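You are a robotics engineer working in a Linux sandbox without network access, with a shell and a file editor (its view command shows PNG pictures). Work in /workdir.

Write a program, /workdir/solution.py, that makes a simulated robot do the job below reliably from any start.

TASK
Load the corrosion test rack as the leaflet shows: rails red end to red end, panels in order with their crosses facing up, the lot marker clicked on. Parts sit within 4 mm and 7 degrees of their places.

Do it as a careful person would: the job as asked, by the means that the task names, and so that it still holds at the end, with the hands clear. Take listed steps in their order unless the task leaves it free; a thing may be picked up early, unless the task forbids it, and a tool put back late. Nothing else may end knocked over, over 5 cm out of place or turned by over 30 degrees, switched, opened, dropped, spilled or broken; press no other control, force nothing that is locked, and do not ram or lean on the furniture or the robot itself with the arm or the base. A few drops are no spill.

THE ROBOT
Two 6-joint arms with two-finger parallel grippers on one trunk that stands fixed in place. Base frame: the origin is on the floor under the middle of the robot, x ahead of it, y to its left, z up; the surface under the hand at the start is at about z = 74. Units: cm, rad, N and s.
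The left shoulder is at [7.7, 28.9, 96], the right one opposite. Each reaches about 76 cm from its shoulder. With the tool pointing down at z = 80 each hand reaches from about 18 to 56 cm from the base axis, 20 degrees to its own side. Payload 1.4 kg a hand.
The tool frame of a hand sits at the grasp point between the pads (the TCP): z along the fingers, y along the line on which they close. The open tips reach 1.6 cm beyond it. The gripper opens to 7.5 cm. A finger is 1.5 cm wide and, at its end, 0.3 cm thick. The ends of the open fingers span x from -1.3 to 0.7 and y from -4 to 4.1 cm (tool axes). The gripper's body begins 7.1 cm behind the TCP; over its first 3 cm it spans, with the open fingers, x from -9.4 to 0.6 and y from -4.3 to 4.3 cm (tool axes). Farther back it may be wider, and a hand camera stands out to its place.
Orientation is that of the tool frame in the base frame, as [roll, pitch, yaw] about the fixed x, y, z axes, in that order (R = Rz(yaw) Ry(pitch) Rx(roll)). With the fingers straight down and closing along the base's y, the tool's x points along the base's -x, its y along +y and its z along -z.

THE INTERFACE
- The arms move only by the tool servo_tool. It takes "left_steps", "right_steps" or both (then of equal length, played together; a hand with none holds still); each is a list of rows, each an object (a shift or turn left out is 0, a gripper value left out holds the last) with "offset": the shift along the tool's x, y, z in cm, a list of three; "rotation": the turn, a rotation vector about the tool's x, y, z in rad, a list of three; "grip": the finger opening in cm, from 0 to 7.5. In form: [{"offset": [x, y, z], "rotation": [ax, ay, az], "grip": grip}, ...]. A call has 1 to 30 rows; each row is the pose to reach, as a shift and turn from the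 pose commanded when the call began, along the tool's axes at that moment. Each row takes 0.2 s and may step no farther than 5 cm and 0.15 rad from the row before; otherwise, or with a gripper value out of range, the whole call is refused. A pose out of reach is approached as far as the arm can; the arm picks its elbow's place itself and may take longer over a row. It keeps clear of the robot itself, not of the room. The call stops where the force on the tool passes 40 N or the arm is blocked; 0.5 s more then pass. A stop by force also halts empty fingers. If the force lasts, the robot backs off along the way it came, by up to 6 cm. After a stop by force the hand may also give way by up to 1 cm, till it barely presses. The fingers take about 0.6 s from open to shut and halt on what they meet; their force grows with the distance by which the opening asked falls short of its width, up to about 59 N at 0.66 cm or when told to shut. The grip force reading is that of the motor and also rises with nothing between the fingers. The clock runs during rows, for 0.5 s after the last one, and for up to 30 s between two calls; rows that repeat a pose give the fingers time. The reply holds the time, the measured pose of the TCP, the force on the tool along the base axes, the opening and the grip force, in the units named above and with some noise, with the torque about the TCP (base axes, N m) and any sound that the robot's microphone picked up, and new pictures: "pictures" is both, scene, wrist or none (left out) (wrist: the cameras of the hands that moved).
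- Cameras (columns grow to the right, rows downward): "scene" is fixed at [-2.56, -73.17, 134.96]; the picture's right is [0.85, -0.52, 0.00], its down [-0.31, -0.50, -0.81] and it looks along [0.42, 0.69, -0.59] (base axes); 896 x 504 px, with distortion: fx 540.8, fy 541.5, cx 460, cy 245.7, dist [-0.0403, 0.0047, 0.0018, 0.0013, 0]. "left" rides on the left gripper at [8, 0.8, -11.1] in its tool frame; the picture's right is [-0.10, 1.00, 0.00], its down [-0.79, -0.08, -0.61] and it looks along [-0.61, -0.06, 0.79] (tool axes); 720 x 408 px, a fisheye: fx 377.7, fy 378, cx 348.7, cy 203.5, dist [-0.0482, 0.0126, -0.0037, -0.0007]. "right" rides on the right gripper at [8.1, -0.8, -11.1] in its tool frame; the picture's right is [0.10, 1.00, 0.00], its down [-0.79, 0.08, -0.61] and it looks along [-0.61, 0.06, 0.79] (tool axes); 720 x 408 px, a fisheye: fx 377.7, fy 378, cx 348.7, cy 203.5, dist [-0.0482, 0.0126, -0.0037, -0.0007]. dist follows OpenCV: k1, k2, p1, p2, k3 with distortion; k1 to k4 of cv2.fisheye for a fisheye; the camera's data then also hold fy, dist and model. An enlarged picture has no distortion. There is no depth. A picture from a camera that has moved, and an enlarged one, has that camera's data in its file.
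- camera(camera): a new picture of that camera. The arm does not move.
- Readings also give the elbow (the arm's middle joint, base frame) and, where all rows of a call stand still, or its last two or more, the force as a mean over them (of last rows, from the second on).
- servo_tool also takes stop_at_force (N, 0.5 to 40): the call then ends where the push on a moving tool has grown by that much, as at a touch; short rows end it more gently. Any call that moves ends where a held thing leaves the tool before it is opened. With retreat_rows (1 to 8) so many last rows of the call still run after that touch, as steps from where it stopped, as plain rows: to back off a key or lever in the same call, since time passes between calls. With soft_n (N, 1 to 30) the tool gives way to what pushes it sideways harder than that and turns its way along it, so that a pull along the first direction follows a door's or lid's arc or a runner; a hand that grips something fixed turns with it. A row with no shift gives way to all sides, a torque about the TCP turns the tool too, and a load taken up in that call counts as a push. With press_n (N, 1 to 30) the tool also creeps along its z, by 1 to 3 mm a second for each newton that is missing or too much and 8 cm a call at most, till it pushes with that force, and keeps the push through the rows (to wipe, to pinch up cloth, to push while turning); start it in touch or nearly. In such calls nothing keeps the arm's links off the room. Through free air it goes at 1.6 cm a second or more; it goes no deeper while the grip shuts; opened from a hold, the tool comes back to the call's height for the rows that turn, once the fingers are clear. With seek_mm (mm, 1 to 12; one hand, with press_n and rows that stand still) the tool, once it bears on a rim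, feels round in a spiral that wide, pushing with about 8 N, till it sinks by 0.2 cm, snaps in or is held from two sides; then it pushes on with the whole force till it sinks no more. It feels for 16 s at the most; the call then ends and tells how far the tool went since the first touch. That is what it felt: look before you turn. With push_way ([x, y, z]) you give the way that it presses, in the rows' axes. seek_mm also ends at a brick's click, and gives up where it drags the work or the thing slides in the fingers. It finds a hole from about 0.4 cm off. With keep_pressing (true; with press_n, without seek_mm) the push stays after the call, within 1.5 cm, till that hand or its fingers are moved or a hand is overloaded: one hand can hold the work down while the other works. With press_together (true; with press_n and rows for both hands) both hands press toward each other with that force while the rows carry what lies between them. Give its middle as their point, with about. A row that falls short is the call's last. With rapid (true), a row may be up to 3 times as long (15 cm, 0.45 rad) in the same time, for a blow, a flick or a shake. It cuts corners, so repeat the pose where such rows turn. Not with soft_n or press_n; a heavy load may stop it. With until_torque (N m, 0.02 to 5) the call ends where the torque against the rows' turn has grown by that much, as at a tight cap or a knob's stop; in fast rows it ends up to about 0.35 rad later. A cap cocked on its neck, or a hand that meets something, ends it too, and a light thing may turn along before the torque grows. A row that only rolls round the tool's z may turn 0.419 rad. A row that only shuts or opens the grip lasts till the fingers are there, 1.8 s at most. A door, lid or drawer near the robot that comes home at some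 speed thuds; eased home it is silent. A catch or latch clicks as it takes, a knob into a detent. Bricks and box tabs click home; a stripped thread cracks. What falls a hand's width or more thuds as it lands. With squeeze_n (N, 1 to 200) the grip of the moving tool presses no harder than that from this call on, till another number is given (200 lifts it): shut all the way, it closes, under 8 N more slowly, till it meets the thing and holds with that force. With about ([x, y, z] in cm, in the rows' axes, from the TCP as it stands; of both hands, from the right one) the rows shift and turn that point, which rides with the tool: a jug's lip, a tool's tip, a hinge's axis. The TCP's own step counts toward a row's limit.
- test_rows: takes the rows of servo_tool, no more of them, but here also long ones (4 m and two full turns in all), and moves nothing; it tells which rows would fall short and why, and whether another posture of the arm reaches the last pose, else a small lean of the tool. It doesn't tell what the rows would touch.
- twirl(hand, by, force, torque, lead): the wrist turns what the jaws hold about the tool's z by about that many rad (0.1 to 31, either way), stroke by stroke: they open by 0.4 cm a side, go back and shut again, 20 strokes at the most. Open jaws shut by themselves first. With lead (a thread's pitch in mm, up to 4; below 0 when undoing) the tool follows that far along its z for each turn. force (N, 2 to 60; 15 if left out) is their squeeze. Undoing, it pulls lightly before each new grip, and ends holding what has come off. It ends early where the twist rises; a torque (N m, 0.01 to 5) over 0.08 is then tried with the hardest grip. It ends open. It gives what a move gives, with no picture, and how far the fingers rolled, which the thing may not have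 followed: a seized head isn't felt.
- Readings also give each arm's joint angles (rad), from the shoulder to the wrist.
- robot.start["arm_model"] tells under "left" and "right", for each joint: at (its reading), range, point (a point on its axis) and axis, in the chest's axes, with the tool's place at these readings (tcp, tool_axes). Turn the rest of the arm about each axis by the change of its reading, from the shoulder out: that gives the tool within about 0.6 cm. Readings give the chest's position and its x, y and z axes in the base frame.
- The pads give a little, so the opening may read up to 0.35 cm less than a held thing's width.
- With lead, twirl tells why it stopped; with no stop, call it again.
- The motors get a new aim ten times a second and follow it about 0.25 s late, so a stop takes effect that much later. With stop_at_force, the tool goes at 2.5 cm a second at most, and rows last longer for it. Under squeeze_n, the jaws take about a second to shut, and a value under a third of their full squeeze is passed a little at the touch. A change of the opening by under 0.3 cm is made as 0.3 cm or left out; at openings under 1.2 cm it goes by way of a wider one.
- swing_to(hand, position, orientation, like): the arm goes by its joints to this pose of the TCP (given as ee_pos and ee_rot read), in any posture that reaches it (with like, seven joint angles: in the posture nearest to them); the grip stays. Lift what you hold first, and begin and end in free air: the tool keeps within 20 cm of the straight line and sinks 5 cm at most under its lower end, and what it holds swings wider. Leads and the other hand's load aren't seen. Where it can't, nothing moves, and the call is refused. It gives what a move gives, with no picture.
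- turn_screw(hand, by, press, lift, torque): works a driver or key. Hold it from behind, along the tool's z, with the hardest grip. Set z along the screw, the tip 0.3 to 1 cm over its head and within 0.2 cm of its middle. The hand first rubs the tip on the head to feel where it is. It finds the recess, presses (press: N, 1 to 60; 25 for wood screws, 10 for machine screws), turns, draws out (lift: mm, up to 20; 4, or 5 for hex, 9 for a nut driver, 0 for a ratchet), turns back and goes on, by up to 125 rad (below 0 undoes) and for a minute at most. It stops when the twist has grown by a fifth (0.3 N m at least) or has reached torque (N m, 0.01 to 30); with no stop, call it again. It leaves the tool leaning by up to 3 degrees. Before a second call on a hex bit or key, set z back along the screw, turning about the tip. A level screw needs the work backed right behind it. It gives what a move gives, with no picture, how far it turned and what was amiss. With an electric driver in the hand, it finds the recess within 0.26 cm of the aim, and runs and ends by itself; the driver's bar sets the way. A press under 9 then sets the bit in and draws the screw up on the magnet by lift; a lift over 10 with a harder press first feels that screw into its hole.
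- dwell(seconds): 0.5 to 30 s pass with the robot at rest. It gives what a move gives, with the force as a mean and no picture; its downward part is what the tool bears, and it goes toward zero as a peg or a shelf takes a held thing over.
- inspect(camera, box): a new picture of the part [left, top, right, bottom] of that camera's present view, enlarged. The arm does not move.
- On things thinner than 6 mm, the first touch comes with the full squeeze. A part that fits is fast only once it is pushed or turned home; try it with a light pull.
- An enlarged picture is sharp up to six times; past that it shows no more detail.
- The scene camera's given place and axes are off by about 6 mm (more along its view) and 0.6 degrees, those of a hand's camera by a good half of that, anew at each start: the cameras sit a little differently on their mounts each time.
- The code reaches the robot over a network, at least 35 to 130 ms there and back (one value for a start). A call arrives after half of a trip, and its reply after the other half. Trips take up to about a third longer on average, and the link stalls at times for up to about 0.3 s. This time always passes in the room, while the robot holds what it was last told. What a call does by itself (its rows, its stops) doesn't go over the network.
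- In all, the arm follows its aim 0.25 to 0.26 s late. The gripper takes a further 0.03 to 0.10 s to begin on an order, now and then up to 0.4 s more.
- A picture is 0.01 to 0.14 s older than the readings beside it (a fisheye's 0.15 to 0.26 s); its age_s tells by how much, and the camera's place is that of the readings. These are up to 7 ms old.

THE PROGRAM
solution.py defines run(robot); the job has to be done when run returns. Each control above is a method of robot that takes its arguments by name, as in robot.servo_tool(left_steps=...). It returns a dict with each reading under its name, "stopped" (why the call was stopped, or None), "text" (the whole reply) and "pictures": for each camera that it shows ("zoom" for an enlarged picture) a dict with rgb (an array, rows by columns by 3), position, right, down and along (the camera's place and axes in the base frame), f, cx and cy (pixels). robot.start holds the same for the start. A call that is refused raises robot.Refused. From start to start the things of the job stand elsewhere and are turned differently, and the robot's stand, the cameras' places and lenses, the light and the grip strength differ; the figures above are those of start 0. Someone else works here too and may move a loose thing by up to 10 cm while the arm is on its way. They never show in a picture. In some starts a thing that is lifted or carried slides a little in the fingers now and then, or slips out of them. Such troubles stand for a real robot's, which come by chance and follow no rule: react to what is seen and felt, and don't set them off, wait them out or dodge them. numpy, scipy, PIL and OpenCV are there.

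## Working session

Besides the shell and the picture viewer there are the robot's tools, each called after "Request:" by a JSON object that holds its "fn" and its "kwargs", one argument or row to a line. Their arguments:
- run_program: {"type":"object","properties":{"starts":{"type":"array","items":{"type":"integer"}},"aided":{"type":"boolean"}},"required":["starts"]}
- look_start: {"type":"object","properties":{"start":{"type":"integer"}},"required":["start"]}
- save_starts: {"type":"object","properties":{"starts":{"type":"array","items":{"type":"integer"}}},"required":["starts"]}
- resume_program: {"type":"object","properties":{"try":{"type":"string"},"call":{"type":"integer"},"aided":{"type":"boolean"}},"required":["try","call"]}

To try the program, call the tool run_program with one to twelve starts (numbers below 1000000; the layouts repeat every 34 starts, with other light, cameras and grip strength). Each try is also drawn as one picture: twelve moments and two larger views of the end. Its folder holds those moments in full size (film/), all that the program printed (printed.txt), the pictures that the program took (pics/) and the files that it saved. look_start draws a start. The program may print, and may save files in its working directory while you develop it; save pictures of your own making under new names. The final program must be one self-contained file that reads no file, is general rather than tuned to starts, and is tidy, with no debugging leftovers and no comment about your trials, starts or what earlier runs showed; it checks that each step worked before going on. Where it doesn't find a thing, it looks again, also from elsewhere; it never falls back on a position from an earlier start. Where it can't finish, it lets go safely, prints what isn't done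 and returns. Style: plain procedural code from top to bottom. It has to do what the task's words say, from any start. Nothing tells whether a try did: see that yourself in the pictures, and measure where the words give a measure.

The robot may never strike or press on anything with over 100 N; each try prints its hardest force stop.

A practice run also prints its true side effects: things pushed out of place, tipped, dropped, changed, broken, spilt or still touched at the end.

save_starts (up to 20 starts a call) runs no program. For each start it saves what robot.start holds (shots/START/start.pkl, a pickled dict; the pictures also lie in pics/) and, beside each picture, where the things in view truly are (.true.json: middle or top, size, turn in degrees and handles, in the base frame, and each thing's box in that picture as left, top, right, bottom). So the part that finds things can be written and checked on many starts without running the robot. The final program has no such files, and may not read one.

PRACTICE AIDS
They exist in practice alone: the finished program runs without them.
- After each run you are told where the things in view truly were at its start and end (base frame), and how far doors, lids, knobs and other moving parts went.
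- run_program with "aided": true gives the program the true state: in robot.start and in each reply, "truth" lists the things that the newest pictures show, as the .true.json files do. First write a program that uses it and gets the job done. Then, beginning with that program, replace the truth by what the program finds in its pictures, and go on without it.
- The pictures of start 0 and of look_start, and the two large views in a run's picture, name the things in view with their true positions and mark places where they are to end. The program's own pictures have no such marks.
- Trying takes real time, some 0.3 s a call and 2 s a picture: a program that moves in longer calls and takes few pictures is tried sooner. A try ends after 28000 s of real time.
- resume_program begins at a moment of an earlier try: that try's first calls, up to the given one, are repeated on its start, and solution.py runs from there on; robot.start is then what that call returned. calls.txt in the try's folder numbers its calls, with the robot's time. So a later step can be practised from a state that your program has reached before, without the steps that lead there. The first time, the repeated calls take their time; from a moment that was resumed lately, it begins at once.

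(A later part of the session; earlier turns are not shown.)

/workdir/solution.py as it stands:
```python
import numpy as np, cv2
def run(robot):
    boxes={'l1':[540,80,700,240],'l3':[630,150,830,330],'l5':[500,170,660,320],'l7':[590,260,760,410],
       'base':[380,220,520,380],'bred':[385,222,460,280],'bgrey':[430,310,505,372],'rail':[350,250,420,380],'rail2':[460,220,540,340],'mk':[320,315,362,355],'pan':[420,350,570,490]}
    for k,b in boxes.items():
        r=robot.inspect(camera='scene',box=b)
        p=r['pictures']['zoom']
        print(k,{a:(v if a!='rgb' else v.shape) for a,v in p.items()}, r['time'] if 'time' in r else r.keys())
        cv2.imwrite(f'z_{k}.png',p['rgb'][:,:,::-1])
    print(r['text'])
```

View /workdir/my/a.png

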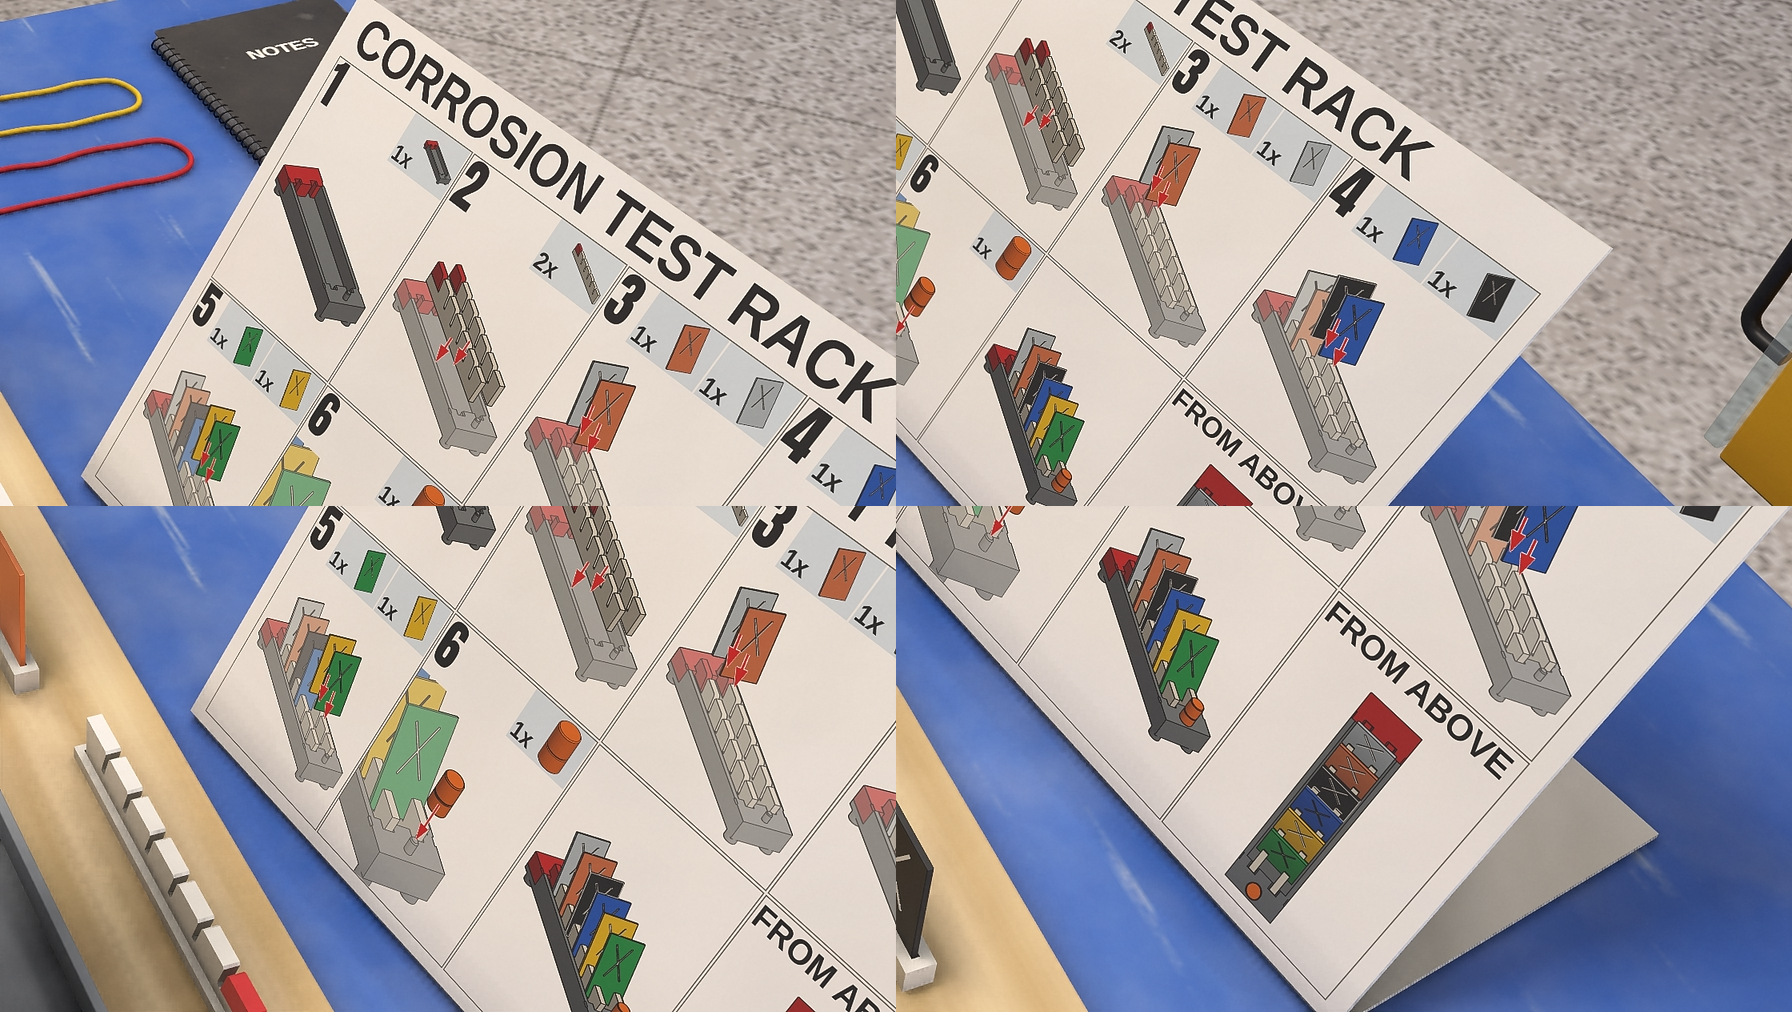

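View /workdir/my/b.png

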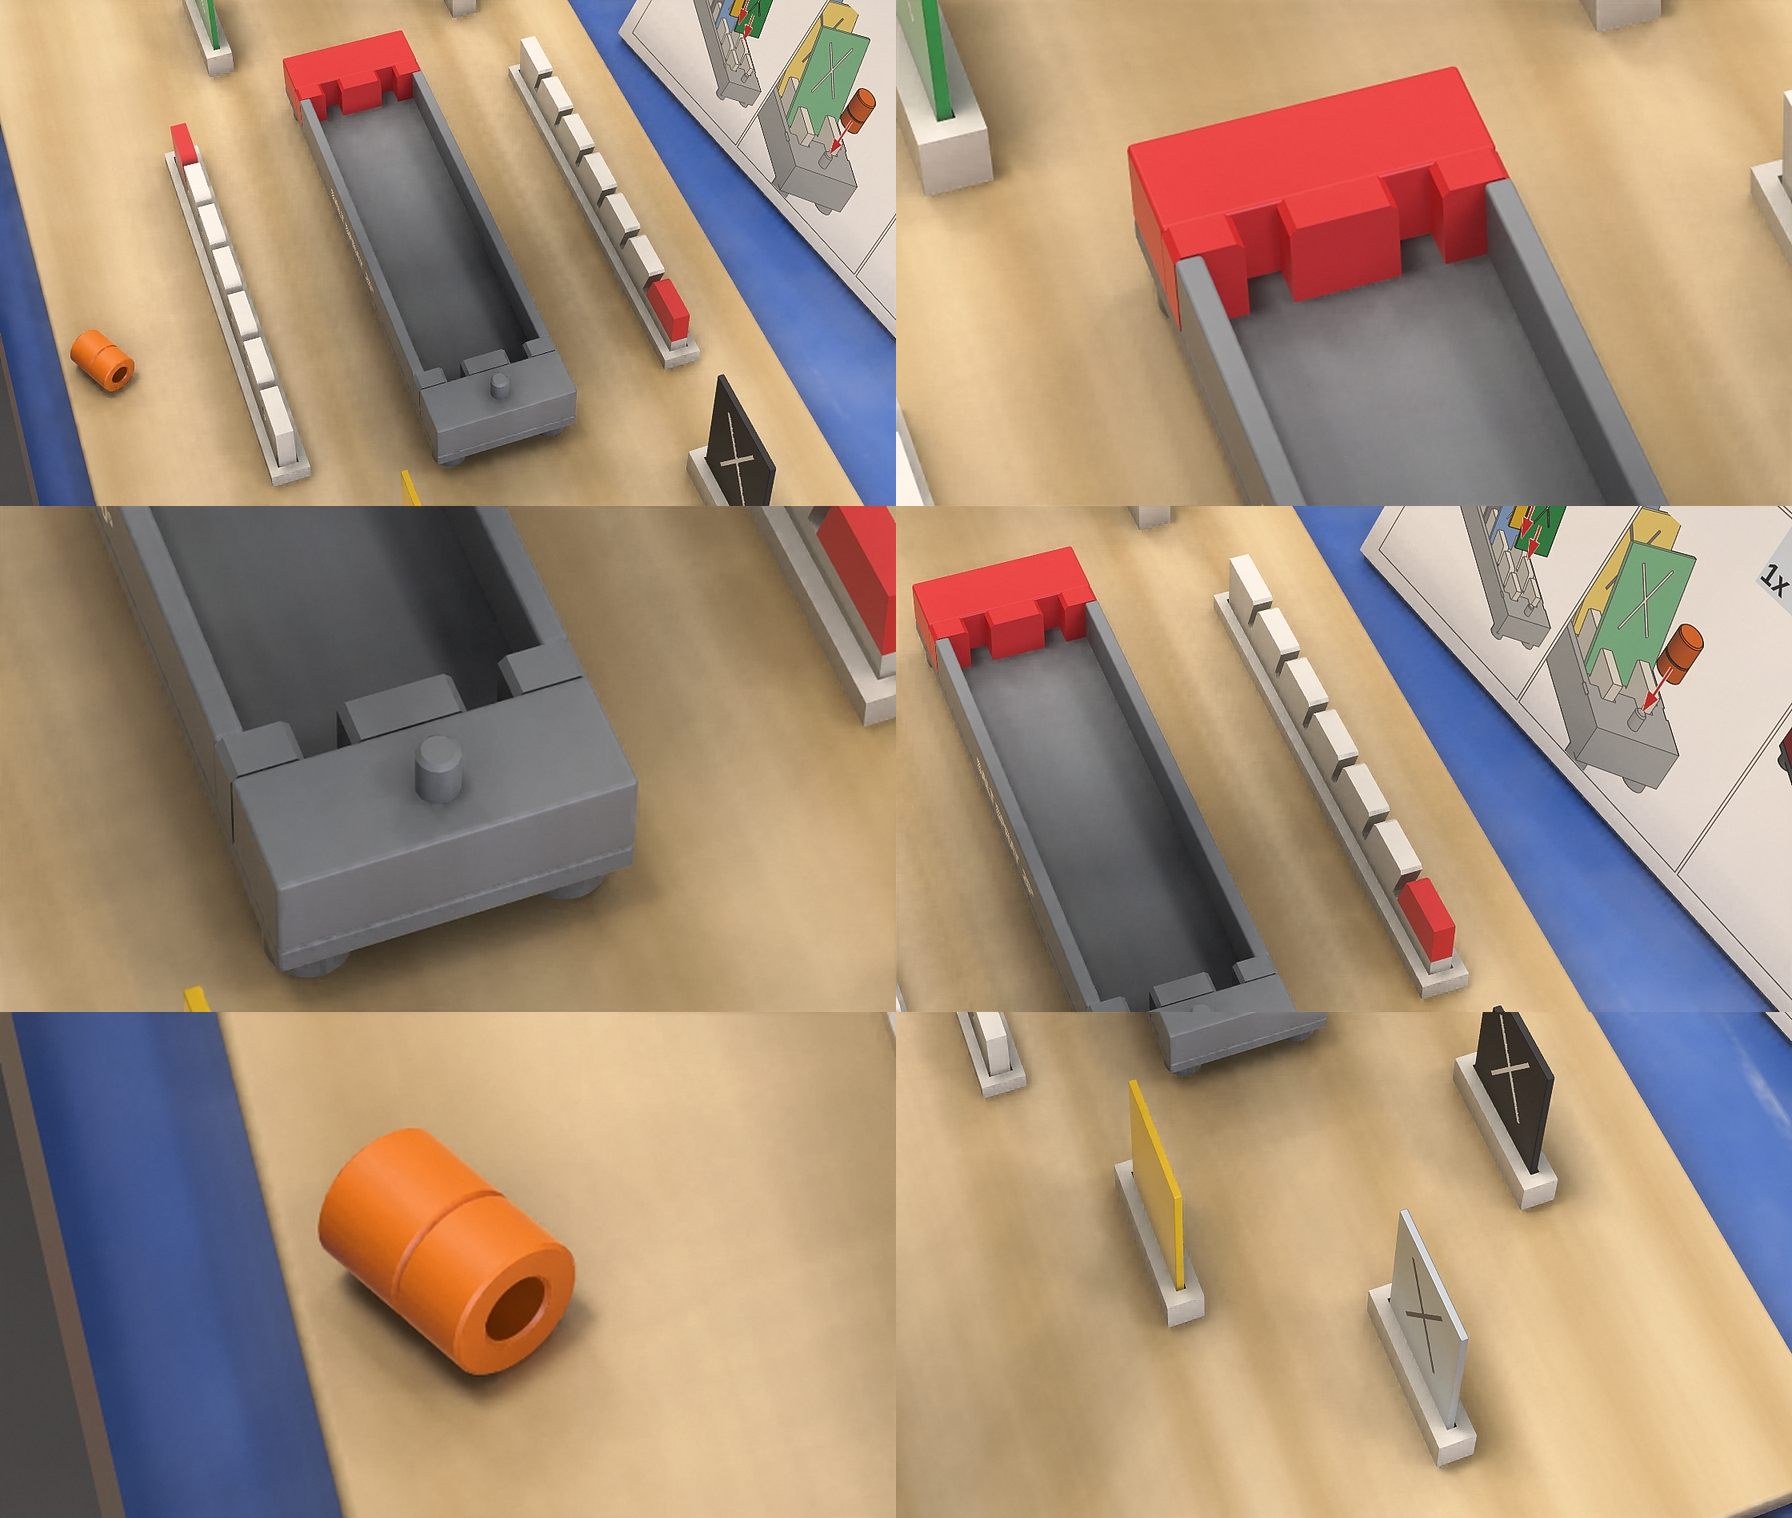

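```bash
mkdir -p /workdir/dev; cd /workdir; cat > dev/explib.py <<'E'
import numpy as np, cv2, pickle
from scipy.spatial.transform import Rotation as Rot
LOG=[]
def T(R=np.eye(3),p=(0,0,0)):
    M=np.eye(4);M[:3,:3]=R;M[:3,3]=p;return M
def inv(M): return T(M[:3,:3].T,-M[:3,:3].T@M[:3,3])
def rv(v): return Rot.from_rotvec(v).as_matrix()
def logR(R): return Rot.from_matrix(R).as_rotvec()
def pose(r,h): return T(Rot.from_euler('xyz',r[h+'_ee_rot']).as_matrix(),r[h+'_ee_pos'])
def down(yaw=0,pitch=0,side=0):
    d=np.radians
    return rv([0,0,d(yaw)])@np.diag([-1.,1,-1])@rv([0,d(pitch),0])@rv([d(side),0,0])
S={}
def rec(tag,r):
    q={k:v for k,v in r.items() if k!='pictures'}
    q['pictures']={c:dict(p,rgb=cv2.imencode('.png',p['rgb'])[1]) for c,p in r.get('pictures',{}).items()}
    LOG.append((tag,q))
    if 'left_ee_pos' in r or 'right_ee_pos' in r: S.setdefault('last',{}).update(r)
    return r
def init(robot):
    S['robot']=robot; rec('start',robot.start)
    S['cmd']={h:pose(robot.start,h) for h in('left','right')}
def go(h,G,grip=None,step=3.0,hold=1,tag='go',**kw):
    D=inv(S['cmd'][h])@G
    w=logR(D[:3,:3]);p=D[:3,3]
    n=int(max(1,np.ceil(np.linalg.norm(p)/step),np.ceil(np.linalg.norm(w)/0.13)))
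    rows=[dict(offset=list(p*(i+1)/n),rotation=list(w*(i+1)/n)) for i in range(n)]
    rows+= [dict(rows[-1]) for _ in range(hold)]
    if grip is not None:
        for r in rows:r['grip']=grip
    r=S['robot'].servo_tool(**{h+'_steps':rows},**kw)
    S['cmd'][h]=G.copy()
    r['cmd']=G.copy(); r['hand']=h
    E=inv(G)@pose(r,h)
    print(tag,h,'err',np.round(pose(r,h)[:3,3]-G[:3,3],2),np.round(np.degrees(logR(E[:3,:3])),1),'F',r[h+'_wrist_force'],'q',r[h+'_joint angles'],r['stopped'])
    return rec(tag,r)
def pic(c,tag='pic'): return rec(tag,S['robot'].camera(camera=c))
def zoom(c,box,tag='zoom'): return rec(tag,S['robot'].inspect(camera=c,box=[int(b) for b in box]))
def save(): pickle.dump(LOG,open('log.pkl','wb'))
E
cat > dev/e1.py <<'E'
def run(robot):
    init(robot)
    h='right'
    go('left',T(down(0),[30,35,100]))
    r=pic(h); print(r['text'])
    r=zoom(h,[200,60,500,230]); print(r['text'],{k:v for k,v in r['pictures']['zoom'].items() if k!='rgb'})
    r=zoom(h,[0,0,720,408]); print(r['text'],{k:v for k,v in r['pictures']['zoom'].items() if k!='rgb'})
    r=go(h,T(down(0),[36,-9,88]),grip=1.5);print(r['text'])
    pic(h);zoom(h,[0,0,720,408]);zoom(h,[230,100,470,240])
    go(h,T(down(0),[36,-9,88]),grip=7.5)
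    for P,R in [([36,-18,85],down(0)),([36,0,85],down(0)),([36,-4,85],down(90)),([36,-20,85],down(90)),([46,-9,83],down(0,20)),([46,-3,83],down(0,20)),([46,-15,83],down(0,20)),([24,-10.7,83],down(0))]:
        go(h,T(S['cmd'][h][:3,:3],[*S['cmd'][h][:2,3],90]))
        go(h,T(R,[P[0],P[1],90]))
        go(h,T(R,P),hold=3)
        pic(h);zoom(h,[180,20,540,224])
    save()
E
cat dev/explib.py dev/e1.py > solution.py
```

```text
(no output)
```

Request:
{"fn": "run_program", "kwargs": {
  "starts": [26]
}}

```text
start 26: the program ran to its end; ended at 47 s after 49 calls; force stops 0; side effects: none; picture: runs/004_start26/film.png
truly, at the start (base frame, cm): panel rack base middle [36.5, -9.0, 77.4], turned -90.0 degrees; slotted rail middle [27.0, -9.0, 76.7], turned -90.0 degrees; slotted rail middle [46.0, -9.0, 76.7], turned 90.0 degrees; zinc plated test panel middle [37.5, -36.0, 78.9], turned 180.0 degrees; copper plated test panel middle [44.5, 10.0, 78.9], turned 0.0 degrees; black oxide test panel middle [44.5, -28.0, 78.9], turned 180.0 degrees; blue painted test panel middle [37.5, 18.0, 78.9], turned 180.0 degrees; yellow painted test panel middle [30.5, -28.0, 78.9], turned 0.0 degrees; green painted test panel middle [30.5, 10.0, 78.9], turned 180.0 degrees; lot marker middle [20.4, -10.7, 76.1], turned 76.0 degrees; corrosion test kit board middle [34.5, -9.0, 75.3], turned -90.0 degrees; red banana plug middle [45.2, 29.5, 74.6], turned -90.0 degrees; red banana plug middle [45.2, 33.5, 74.6], turned -90.0 degrees; yellow banana plug middle [45.2, 38.0, 74.6], turned -90.0 degrees; yellow banana plug middle [45.2, 42.0, 74.6], turned -90.0 degrees; red test lead middle [60.6, 31.5, 74.3]
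truly, at the end (base frame, cm): panel rack base middle [36.5, -9.0, 77.4], turned -90.0 degrees; slotted rail middle [27.0, -9.0, 76.7], turned -90.0 degrees; slotted rail middle [46.0, -9.0, 76.7], turned 90.0 degrees; zinc plated test panel middle [37.5, -36.0, 78.9], turned 180.0 degrees; copper plated test panel middle [44.5, 10.0, 78.9], turned 0.0 degrees; black oxide test panel middle [44.5, -28.0, 78.9], turned 180.0 degrees; blue painted test panel middle [37.5, 18.0, 78.9], turned 180.0 degrees; yellow painted test panel middle [30.5, -28.0, 78.9], turned 0.0 degrees; green painted test panel middle [30.5, 10.0, 78.9], turned 180.0 degrees; lot marker middle [20.4, -10.7, 76.1], turned 76.0 degrees; corrosion test kit board middle [34.5, -9.0, 75.3], turned -90.0 degrees; red banana plug middle [45.2, 33.5, 74.6], turned -90.0 degrees; yellow banana plug middle [45.2, 38.0, 74.6], turned -90.0 degrees; red banana plug middle [45.2, 29.5, 74.6], turned -90.0 degrees; yellow banana plug middle [45.2, 42.0, 74.6], turned -90.0 degrees; black banana plug middle [45.2, -47.5, 74.6], turned -90.0 degrees
7] [-0.1 -0.1 -0.2] F [-6.9, -6.7, -1.5] q [0.716, 0.766, 0.0, 1.077, 1.295, 1.569, 0.712] None
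go right err [-0.02 -0.17  0.19] [-0.   0.1  0. ] F [0.1, 0.9, 0.4] q [0.714, 0.798, 0.0, 1.222, 1.124, 1.569, 0.714] None
go right err [-0.01 -0.15  0.01] [-0.   0.1 -0.1] F [-0.5, 0.0, -1.5] q [0.714, 0.77, 0.0, 1.077, 1.297, 1.569, 0.714] None
go right err [-0.13 -0.04 -0.06] [-0.1  0.2  0.1] F [6.0, 6.1, 0.0] q [0.794, 0.635, 0.0, 1.306, 1.204, 1.571, -0.775] None
go right err [-0.24 -0.02  0.09] [ 0.2 -0.1  0. ] F [-0.1, 0.4, 1.4] q [0.796, 0.668, 0.0, 1.447, 1.023, 1.571, -0.775] None
go right err [-0.23 -0.07 -0.06] [-0.1 -0.   0.1] F [-2.2, -3.0, -1.4] q [0.794, 0.628, 0.0, 1.318, 1.197, 1.571, -0.775] None
go right err [-0.1  -0.02 -0.13] [-0.   0.3  0.2] F [2.5, 0.3, 0.5] q [0.45, 0.276, 0.0, 1.838, 1.03, 1.576, -1.117] None
go right err [-0.07 -0.16  0.04] [0.1 0.3 0. ] F [0.4, 0.8, 1.5] q [0.447, 0.342, 0.0, 1.957, 0.843, 1.576, -1.122] None
go right err [-0.13 -0.1  -0.01] [ 0.1  0.3 -0.1] F [-0.1, -0.1, -1.1] q [0.449, 0.271, 0.0, 1.841, 1.031, 1.576, -1.122] None
go right err [-4.61 -5.16  0.08] [  7.3  -7.4 -41.1] F [-4.7, -1.8, -0.4] q [0.447, 0.887, 0.0, 0.92, 1.536, 1.557, -0.286] None
go right err [-4.15 -3.97  0.29] [  7.3  -7.2 -41. ] F [0.5, 0.1, 0.9] q [0.466, 0.977, 0.0, 1.025, 1.342, 1.553, -0.267] None
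go right err [-4.86 -4.92 -0.19] [  7.3  -7.1 -40.7] F [3.4, 2.2, 1.1] q [0.452, 0.885, 0.0, 0.934, 1.525, 1.553, -0.276] None
go right err [-8.67 -6.64  0.3 ] [  7.3  -7.  -41. ] F [4.9, 3.0, 0.7] q [0.576, 0.817, 0.0, 1.037, 1.491, 1.529, -0.159] None
go right err [-7.96 -5.65  0.61] [  7.3  -7.3 -41. ] F [-0.1, 0.0, 1.7] q [0.586, 0.915, 0.0, 1.127, 1.297, 1.529, -0.148] None
go right err [-8.67 -6.46  0.05] [  7.3  -7.1 -40.7] F [-3.5, -1.6, -2.6] q [0.579, 0.822, 0.0, 1.038, 1.482, 1.529, -0.152] None
go right err [-3.58 -0.39 -0.36] [  7.   -7.7 -40.7] F [-1.6, -1.3, 0.2] q [0.41, 0.909, 0.0, 0.895, 1.534, 1.557, -0.314] None
go right err [-2.85  0.43 -0.08] [  7.   -7.6 -40.8] F [0.1, 0.6, 0.9] q [0.421, 1.0, 0.0, 0.993, 1.344, 1.557, -0.307] None
go right err [-3.44 -0.65 -0.51] [  6.9  -7.4 -40.6] F [1.1, 0.5, -1.1] q [0.405, 0.913, 0.0, 0.894, 1.534, 1.559, -0.321] None
go right err [ -0.79 -15.83  -3.68] [ -7.1  -7.4 -40.6] F [3.0, 1.3, 0.4] q [0.19, -0.225, 0.0, 2.487, 0.773, 1.431, -0.513] None
go right err [ -0.29 -14.71  -3.31] [ -7.3  -7.7 -40.8] F [-0.1, -1.2, 1.5] q [0.236, 0.002, 0.0, 2.621, 0.403, 1.433, -0.471] None
```

```bash
cd /workdir; d=$(ls -d runs/* | tail -1); cat $d/printed.txt; cat $d/calls.txt | head -20; ls $d/pics | grep png
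```

```text
go left err [-0.06 -0.27 -0.05] [-0.2 -0.1 -0.2] F [4.9, 0.8, 2.5] q [-0.164, 0.056, 0.0, 1.689, 1.393, 1.574, -0.161] None
taken
2.12 times; it has an f, cx and cy of its own {'position': array([ 17.09, -11.45, 113.68]), 'right': array([-0.0977,  0.9952,  0.0041]), 'down': array([0.7879, 0.0749, 0.6113]), 'along': array([ 0.608 ,  0.0629, -0.7914]), 'f': 799.3, 'cx': 356.3, 'cy': 502.2, 'age_s': 0.207}
0.44 times; it has an f, cx and cy of its own {'position': array([ 17.09, -11.45, 113.68]), 'right': array([-0.0977,  0.9952,  0.0041]), 'down': array([0.7879, 0.0749, 0.6113]), 'along': array([ 0.608 ,  0.0629, -0.7914]), 'f': 167.9, 'cx': 359.9, 'cy': 359.9, 'age_s': 0.217}
go right err [0.02 0.12 0.05] [-0.2 -0.1  0.1] F [-3.4, -1.4, 0.0] q [0.55, 0.555, 0.0, 1.511, 1.073, 1.569, 0.552] None
time: 4.7
left_ee_pos: [29.93, 34.73, 99.94]
left_ee_rot: [3.136, 0.0, -3.138]
left_wrist_force: [2.3, -1.1, 0.7]
left_wrist_torque: [0.01, 0.01, 0.03]
left_opening: 7.51
left_gripper_force: 0.0
left_joint angles: [-0.164, 0.058, 0.0, 1.689, 1.395, 1.576, -0.161]
left_elbow: [9.5, 30.6, 122.4]
right_ee_pos: [36.02, -8.88, 88.05]
right_ee_rot: [3.138, 0.002, 3.14]
right_wrist_force: [-3.4, -1.4, 0.0]
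right_wrist_torque: [-0.02, -0.02, -0.02]
right_opening: 1.48
right_gripper_force: 0.0
right_joint angles: [0.55, 0.555, 0.0, 1.511, 1.073, 1.569, 0.552]
right_elbow: [19.59, -21.7, 118.4]
right joints allow a turn about the tool's z of: [1.396, -2.618]
chest position: [-0.0, -0.01, 95.99]
chest axes: [[1.0, 0.0, 0.0], [0.0, 1.0, 0.0], [0.0, 0.0, 1.0]]
go right err [-0.01  0.12 -0.05] [0.1 0.1 0.1] F [3.1, 1.3, 0.3] q [0.552, 0.559, 0.0, 1.508, 1.077, 1.573, 0.553] None
go right err [ 0.05  0.14 -0.1 ] [0.1 0.  0.1] F [-0.2, 0.4, -1.4] q [0.552, 0.545, 0.0, 1.454, 1.147, 1.573, 0.552] None
go right err [ 0.02 -0.07  0.  ] [0.3 0.1 0.1] F [0.0, 0.5, -0.6] q [0.335, 0.393, 0.0, 1.672, 1.079, 1.576, 0.339] None
go right err [-0.05 -0.02  0.11] [ 0.2 -0.1 -0. ] F [-2.4, -0.3, 1.2] q [0.337, 0.45, 0.0, 1.794, 0.895, 1.576, 0.337] None
go right err [-0.01  0.17 -0.22] [ 0.3 -0.  -0.1] F [0.2, -0.2, -1.2] q [0.342, 0.394, 0.0, 1.679, 1.07, 1.574, 0.34] None
go right err [-0.01 -0.07  0.17] [-0.1 -0.1 -0.2] F [-6.9, -6.7, -1.5] q [0.716, 0.766, 0.0, 1.077, 1.295, 1.569, 0.712] None
go right err [-0.02 -0.17  0.19] [-0.   0.1  0. ] F [0.1, 0.9, 0.4] q [0.714, 0.798, 0.0, 1.222, 1.124, 1.569, 0.714] None
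go right err [-0.01 -0.15  0.01] [-0.   0.1 -0.1] F [-0.5, 0.0, -1.5] q [0.714, 0.77, 0.0, 1.077, 1.297, 1.569, 0.714] None
go right err [-0.13 -0.04 -0.06] [-0.1  0.2  0.1] F [6.0, 6.1, 0.0] q [0.794, 0.635, 0.0, 1.306, 1.204, 1.571, -0.775] None
go right err [-0.24 -0.02  0.09] [ 0.2 -0.1  0. ] F [-0.1, 0.4, 1.4] q [0.796, 0.668, 0.0, 1.447, 1.023, 1.571, -0.775] None
go right err [-0.23 -0.07 -0.06] [-0.1 -0.   0.1] F [-2.2, -3.0, -1.4] q [0.794, 0.628, 0.0, 1.318, 1.197, 1.571, -0.775] None
go right err [-0.1  -0.02 -0.13] [-0.   0.3  0.2] F [2.5, 0.3, 0.5] q [0.45, 0.276, 0.0, 1.838, 1.03, 1.576, -1.117] None
go right err [-0.07 -0.16  0.04] [0.1 0.3 0. ] F [0.4, 0.8, 1.5] q [0.447, 0.342, 0.0, 1.957, 0.843, 1.576, -1.122] None
go right err [-0.13 -0.1  -0.01] [ 0.1  0.3 -0.1] F [-0.1, -0.1, -1.1] q [0.449, 0.271, 0.0, 1.841, 1.031, 1.576, -1.122] None
go right err [-4.61 -5.16  0.08] [  7.3  -7.4 -41.1] F [-4.7, -1.8, -0.4] q [0.447, 0.887, 0.0, 0.92, 1.536, 1.557, -0.286] None
go right err [-4.15 -3.97  0.29] [  7.3  -7.2 -41. ] F [0.5, 0.1, 0.9] q [0.466, 0.977, 0.0, 1.025, 1.342, 1.553, -0.267] None
go right err [-4.86 -4.92 -0.19] [  7.3  -7.1 -40.7] F [3.4, 2.2, 1.1] q [0.452, 0.885, 0.0, 0.934, 1.525, 1.553, -0.276] None
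go right err [-8.67 -6.64  0.3 ] [  7.3  -7.  -41. ] F [4.9, 3.0, 0.7] q [0.576, 0.817, 0.0, 1.037, 1.491, 1.529, -0.159] None
go right err [-7.96 -5.65  0.61] [  7.3  -7.3 -41. ] F [-0.1, 0.0, 1.7] q [0.586, 0.915, 0.0, 1.127, 1.297, 1.529, -0.148] None
go right err [-8.67 -6.46  0.05] [  7.3  -7.1 -40.7] F [-3.5, -1.6, -2.6] q [0.579, 0.822, 0.0, 1.038, 1.482, 1.529, -0.152] None
go right err [-3.58 -0.39 -0.36] [  7.   -7.7 -40.7] F [-1.6, -1.3, 0.2] q [0.41, 0.909, 0.0, 0.895, 1.534, 1.557, -0.314] None
go right err [-2.85  0.43 -0.08] [  7.   -7.6 -40.8] F [0.1, 0.6, 0.9] q [0.421, 1.0, 0.0, 0.993, 1.344, 1.557, -0.307] None
go right err [-3.44 -0.65 -0.51] [  6.9  -7.4 -40.6] F [1.1, 0.5, -1.1] q [0.405, 0.913, 0.0, 0.894, 1.534, 1.559, -0.321] None
go right err [ -0.79 -15.83  -3.68] [ -7.1  -7.4 -40.6] F [3.0, 1.3, 0.4] q [0.19, -0.225, 0.0, 2.487, 0.773, 1.431, -0.513] None
go right err [ -0.29 -14.71  -3.31] [ -7.3  -7.7 -40.8] F [-0.1, -1.2, 1.5] q [0.236, 0.002, 0.0, 2.621, 0.403, 1.433, -0.471] None
1 2.2 s servo_tool
2 2.3 s camera
3 2.4 s inspect
4 2.5 s inspect
5 4.7 s servo_tool
6 4.8 s camera
7 4.9 s inspect
8 5.0 s inspect
9 6.4 s servo_tool
10 7.3 s servo_tool
11 8.7 s servo_tool
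12 10.3 s servo_tool
13 10.4 s camera
14 10.5 s inspect
15 11.7 s servo_tool
16 13.8 s servo_tool
17 15.4 s servo_tool
18 15.4 s camera
19 15.5 s inspect
20 16.7 s servo_tool
000_left.png
000_right.png
000_scene.png
002_right.png
003_zoom.png
004_zoom.png
006_right.png
007_zoom.png
008_zoom.png
014_right.png
015_zoom.png
020_right.png
021_zoom.png
027_right.png
028_zoom.png
032_right.png
034_zoom.png
039_right.png
040_zoom.png
044_right.png
045_zoom.png
050_right.png
051_zoom.png
056_right.png
057_zoom.png
```

```bash
cd /workdir; cat > dev/mont.py <<'E'
import sys,cv2,numpy as np
def mont(ims,cols,out,w=None):
    if w: ims=[cv2.resize(i,(w,int(i.shape[0]*w/i.shape[1])),interpolation=cv2.INTER_AREA) for i in ims]
    H=max(i.shape[0] for i in ims);W=max(i.shape[1] for i in ims)
    rows=-(-len(ims)//cols)
    M=np.zeros((rows*H,cols*W,3),np.uint8)
    for k,i in enumerate(ims):
        y,x=k//cols*H,k%cols*W
        M[y:y+i.shape[0],x:x+i.shape[1]]=i
    cv2.imwrite(out,M)
if __name__=='__main__':
    cols=int(sys.argv[1]);w=int(sys.argv[2])
    ims=[]
    for f in sys.argv[3:]:
        i=cv2.imread(f);cv2.putText(i,f.split('/')[-1][:14],(5,20),0,.6,(0,0,255),2);ims.append(i)
    mont(ims,cols,'/workdir/my/m.png',w or None)
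E
cd runs/004_start26/pics; python3 /workdir/dev/mont.py 2 0 006_right.png 008_zoom.png 014_right.png 015_zoom.png 027_right.png 028_zoom.png 032_right.png 034_zoom.png; cat 008_zoom.json
```

```text
{"position": [28.0, -9.59, 99.17], "right": [-0.095, 0.9955, 0.0025], "down": [0.7872, 0.0735, 0.6123], "along": [0.6094, 0.0602, -0.7906], "f": 1056.1, "cx": 355.6, "cy": 461.8, "age_s": 0.19}
```

View /workdir/my/m.png

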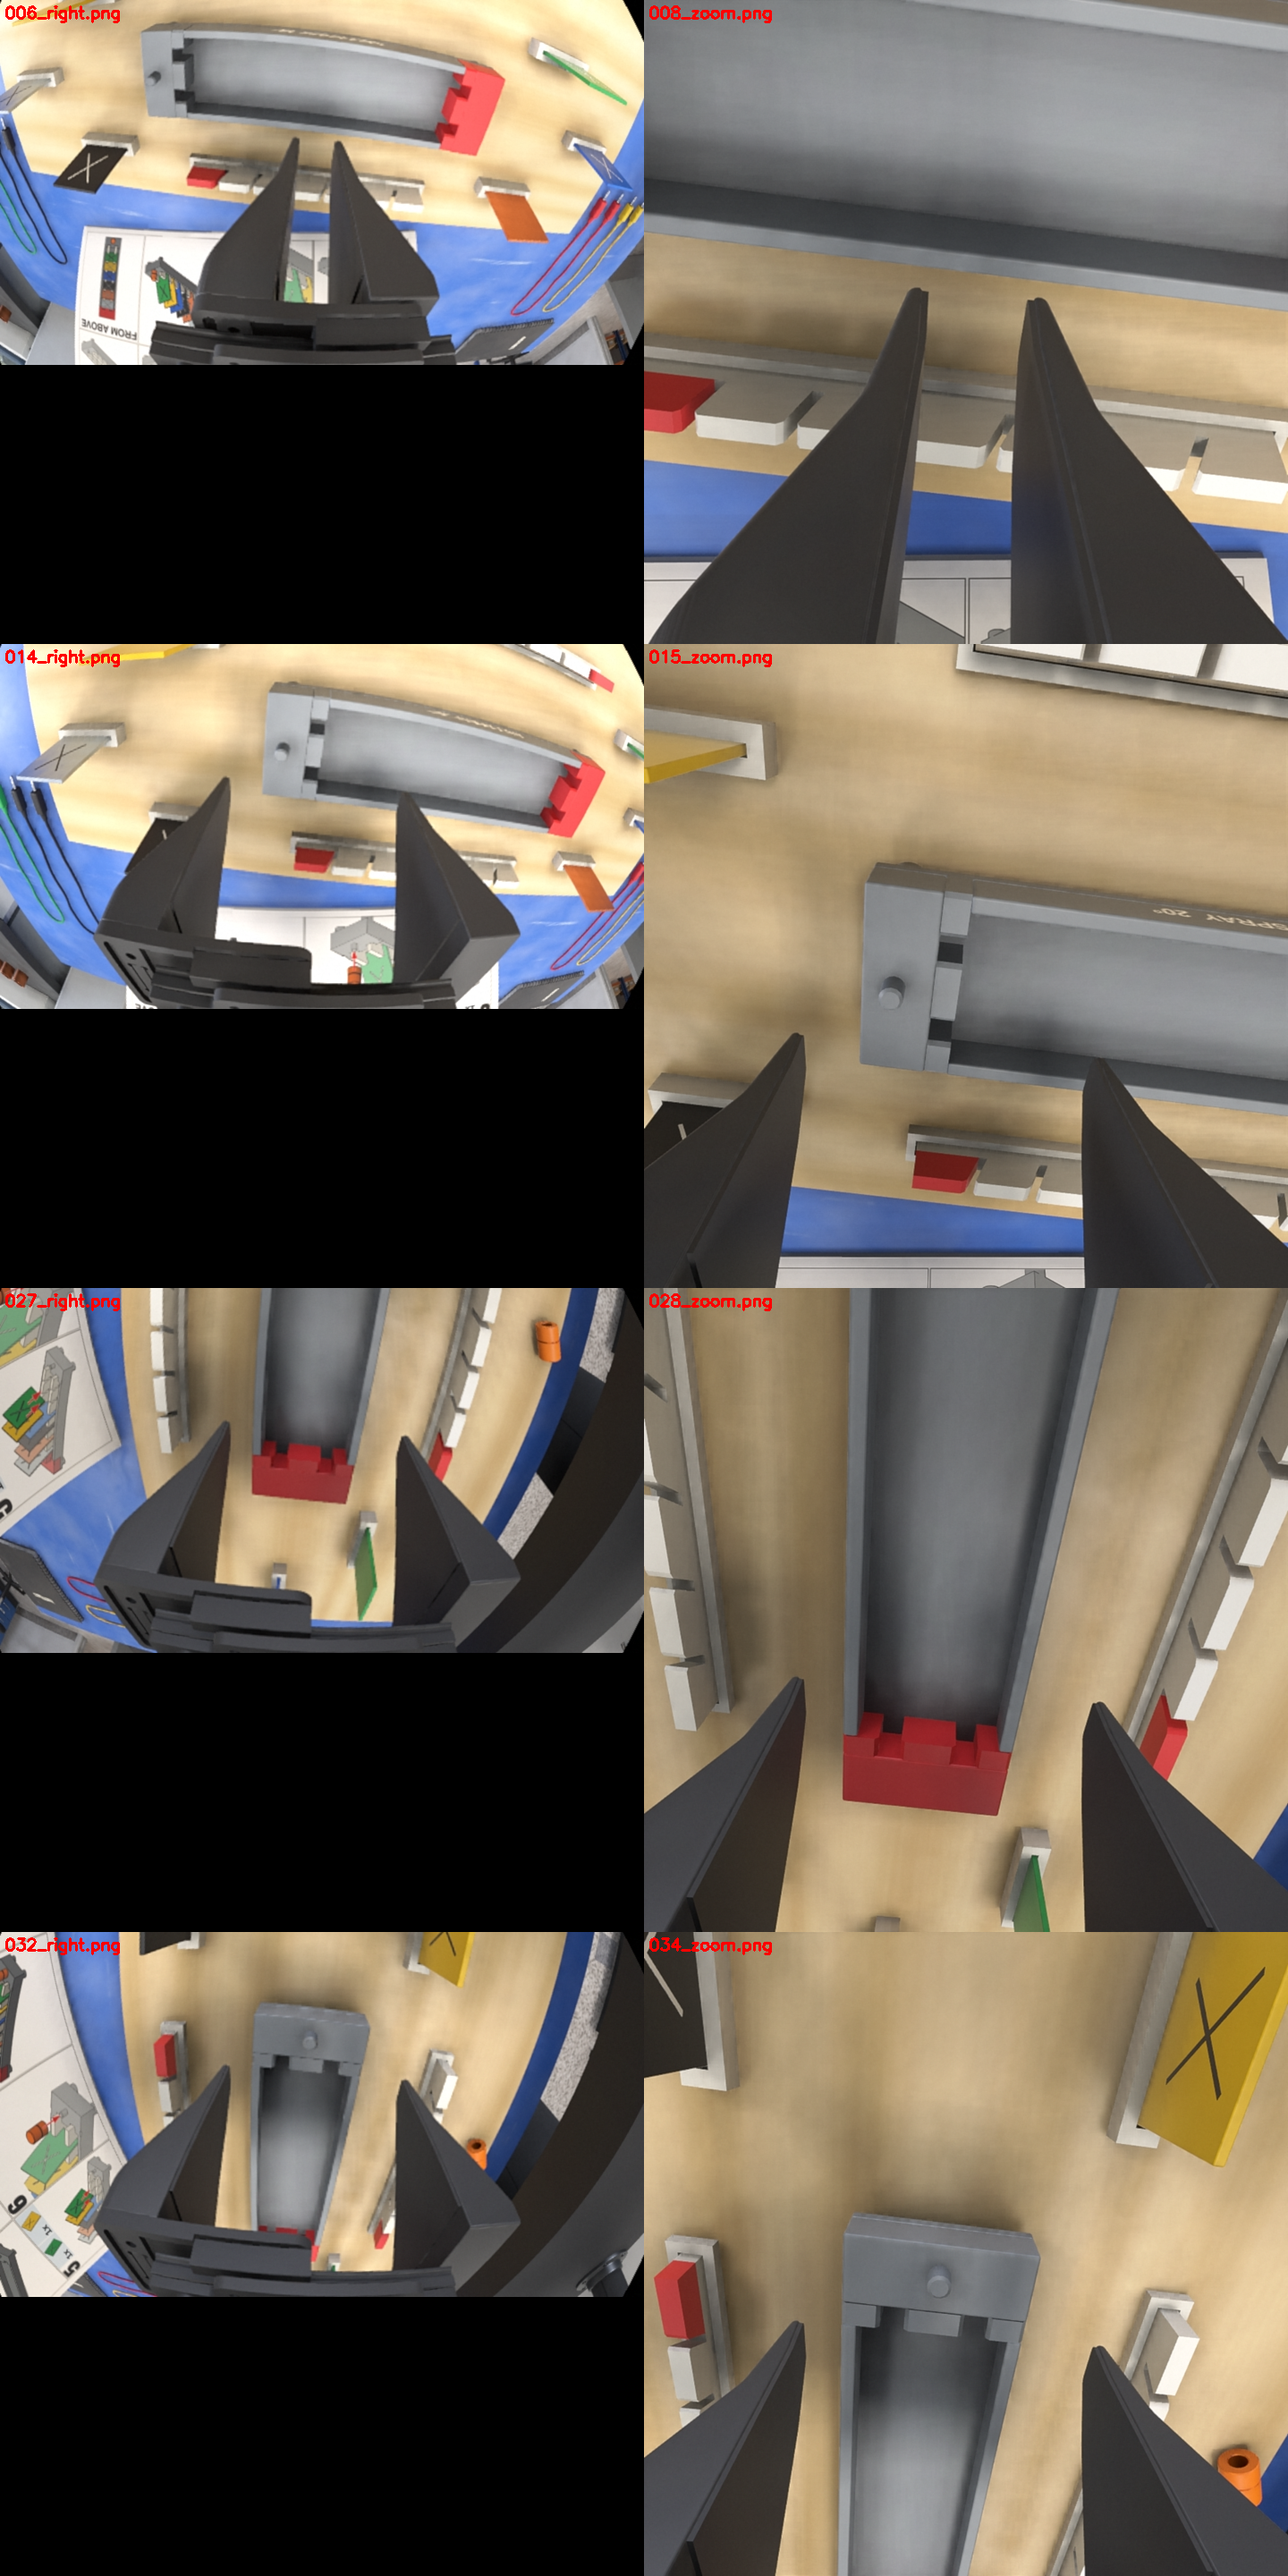

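```bash
cd /workdir; cat > dev/kin.py <<'E'
SIDE={'left':1.0,'right':-1.0}
QLO=np.array([-2.583,-1.535,0.035,-1.535,0.035,-2.059]);QHI=np.array([3.019,2.059,3.054,1.535,3.106,2.059])
AX,AY,SZ,SR,L1,L2,BEND,L3,L4,OFF=6.0,30.0,96.0,2.0,26.4,25.22,0.2404,7.39,16.65,4.4
def fk(h,q):
    q=np.asarray(q,float);s=SIDE[h]
    az=-s*q[...,0]
    z0=np.zeros_like(az)
    er=np.stack([np.cos(az),np.sin(az),z0],-1);et=np.stack([-np.sin(az),np.cos(az),z0],-1);ez=np.array([0,0,1.])
    def d(a): return np.sin(a)[...,None]*er+np.cos(a)[...,None]*ez
    sh=np.array([AX,s*AY,SZ])+SR*er
    el=sh+L1*d(q[...,1])
    wr=el+L2*d(q[...,1]+q[...,2]-BEND)
    a=q[...,1]+q[...,2]+q[...,3]
    u,n=d(a),d(a+np.pi/2)
    W=wr+L3*u
    b=(s*(q[...,4]-np.pi/2))[...,None]
    z=np.cos(b)*u+np.sin(b)*et
    y0=np.cos(b)*et-np.sin(b)*u
    c=(-s*q[...,5])[...,None]
    x=np.cos(c)*n+np.sin(c)*y0
    y=np.cross(z,x)
    M=np.zeros(az.shape+(4,4));M[...,3,3]=1
    M[...,:3,0],M[...,:3,1],M[...,:3,2],M[...,:3,3]=x,y,z,W+L4*z+OFF*x
    return M,(sh,el,wr,W)
def ik(h,M):
    s=SIDE[h]
    x,z=M[...,:3,0],M[...,:3,2]
    W=M[...,:3,3]-L4*z-OFF*x-np.array([AX,s*AY,SZ])
    az=np.arctan2(W[...,1],W[...,0]);z0=np.zeros_like(az)
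    er=np.stack([np.cos(az),np.sin(az),z0],-1);et=np.stack([-np.sin(az),np.cos(az),z0],-1)
    b=np.arcsin(np.clip((z*et).sum(-1),-1,1))
    a=np.arctan2((z*er).sum(-1),z[...,2])%(2*np.pi)
    r=np.hypot(W[...,0],W[...,1])-SR-L3*np.sin(a);v=W[...,2]-L3*np.cos(a)
    D=np.hypot(r,v)
    e=np.arccos(np.clip((D*D-L1*L1-L2*L2)/(2*L1*L2),-1,1))
    q2=np.arctan2(r,v)-np.arctan2(L2*np.sin(e),L1+L2*np.cos(e))
    q3=e+BEND
    u=np.sin(a)[...,None]*er+np.cos(a)[...,None]*np.array([0,0,1.])
    n=np.cos(a)[...,None]*er-np.sin(a)[...,None]*np.array([0,0,1.])
    y0=np.cos(b)[...,None]*et-np.sin(b)[...,None]*u
    c=np.arctan2((x*y0).sum(-1),(x*n).sum(-1))
    q=np.stack([-s*az,q2,q3,a-q2-q3,np.pi/2+s*b,-s*c],-1)
    room=np.minimum(np.minimum(q-QLO,QHI-q).min(-1),(L1+L2-D)*0.1)
    return q,room
def joints(r,h): return np.delete(np.array(r[h+'_joint angles']),2)
E
cat > dev/t1.py <<'E'
exec(open('dev/explib.py').read());exec(open('dev/kin.py').read())
np.set_printoptions(precision=3,suppress=True,linewidth=150)
L=pickle.load(open('runs/004_start26/log.pkl','rb'))
R=[r for t,r in L if 'right_ee_pos' in r][::3]+[pickle.load(open(f'shots/{s}/start.pkl','rb')) for s in (0,3,8,18)]
for r in R:
  for h in SIDE:
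    q=joints(r,h);M=pose(r,h);F,_=fk(h,q);E=inv(M)@F
    if h=='right' or r['time']==0: print(h,E[:3,3],np.degrees(logR(E[:3,:3])),ik(h,M)[0]-q,r['chest position'])
E
python3 dev/t1.py
```

```text
left [ 0.051 -0.01   0.01 ] [-0.057  0.043  0.023] [-0.001  0.001 -0.001 -0.001 -0.001 -0.001] [-0.0, -0.01, 95.99]
right [ 0.017  0.005 -0.021] [ 0.022 -0.021 -0.149] [-0.001  0.     0.001 -0.001 -0.001  0.002] [-0.0, -0.01, 95.99]
right [ 0.02   0.008 -0.014] [ 0.089 -0.064 -0.034] [-0.001  0.001 -0.    -0.    -0.002 -0.001] [-0.0, -0.01, 95.99]
right [-0.069 -0.013 -0.026] [ 0.027 -0.181  0.035] [ 0.     0.001  0.     0.002 -0.001 -0.   ] [-0.0, -0.01, 95.99]
right [ 0.001 -0.001  0.014] [ 0.036  0.057 -0.034] [ 0.    -0.001  0.002 -0.002  0.     0.001] [-0.0, -0.01, 95.99]
right [ 0.01   0.022 -0.041] [-0.054 -0.024 -0.023] [ 0.     0.001 -0.    -0.001  0.001  0.001] [-0.0, -0.01, 95.99]
right [0.    0.032 0.008] [ 0.017 -0.008  0.091] [-0.     0.001 -0.002  0.001 -0.    -0.002] [-0.0, -0.01, 95.99]
right [0.018 0.035 0.022] [ 0.038  0.032 -0.077] [-0.001  0.001 -0.003  0.001 -0.001  0.   ] [-0.0, -0.01, 95.99]
right [ 0.012 -0.02   0.014] [0.047 0.061 0.005] [ 0.    -0.001  0.    -0.001 -0.001  0.   ] [-0.0, -0.01, 95.99]
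right [-0.02  -0.007 -0.004] [ 0.05  -0.054 -0.044] [-0.     0.    -0.     0.001 -0.001  0.001] [-0.0, -0.01, 95.99]
right [ 0.004 -0.017  0.034] [ 0.071  0.034 -0.03 ] [-0.001 -0.002 -0.     0.002 -0.001 -0.   ] [-0.0, -0.01, 95.99]
left [ 0.023 -0.009  0.067] [-0.016  0.074  0.023] [-0.    -0.001 -0.002  0.001  0.     0.   ] [0.02, 0.01, 96.0]
right [ 0.023 -0.006 -0.015] [ 0.037 -0.026  0.033] [-0.     0.001 -0.001 -0.    -0.001 -0.001] [0.02, 0.01, 96.0]
left [ 0.001 -0.013  0.007] [ 0.045 -0.034  0.013] [-0.     0.001 -0.001  0.001  0.    -0.   ] [-0.0, 0.02, 96.0]
right [0.027 0.045 0.047] [-0.101  0.159 -0.149] [-0.001 -0.001 -0.001 -0.001 -0.     0.001] [-0.0, 0.02, 96.0]
left [0.037 0.024 0.044] [ 0.018  0.104 -0.138] [ 0.001 -0.001 -0.001  0.    -0.    -0.001] [0.0, 0.0, 96.02]
right [ 0.009 -0.029  0.012] [0.037 0.023 0.024] [ 0.001 -0.    -0.     0.001 -0.001  0.   ] [0.0, 0.0, 96.02]
left [-0.032 -0.015  0.03 ] [ 0.02  -0.119 -0.035] [-0.     0.001 -0.001  0.003  0.001 -0.001] [-0.0, 0.03, 96.0]
right [-0.015 -0.026  0.02 ] [-0.03  -0.03  -0.091] [ 0.001 -0.    -0.     0.001  0.001  0.002] [-0.0, 0.03, 96.0]
```

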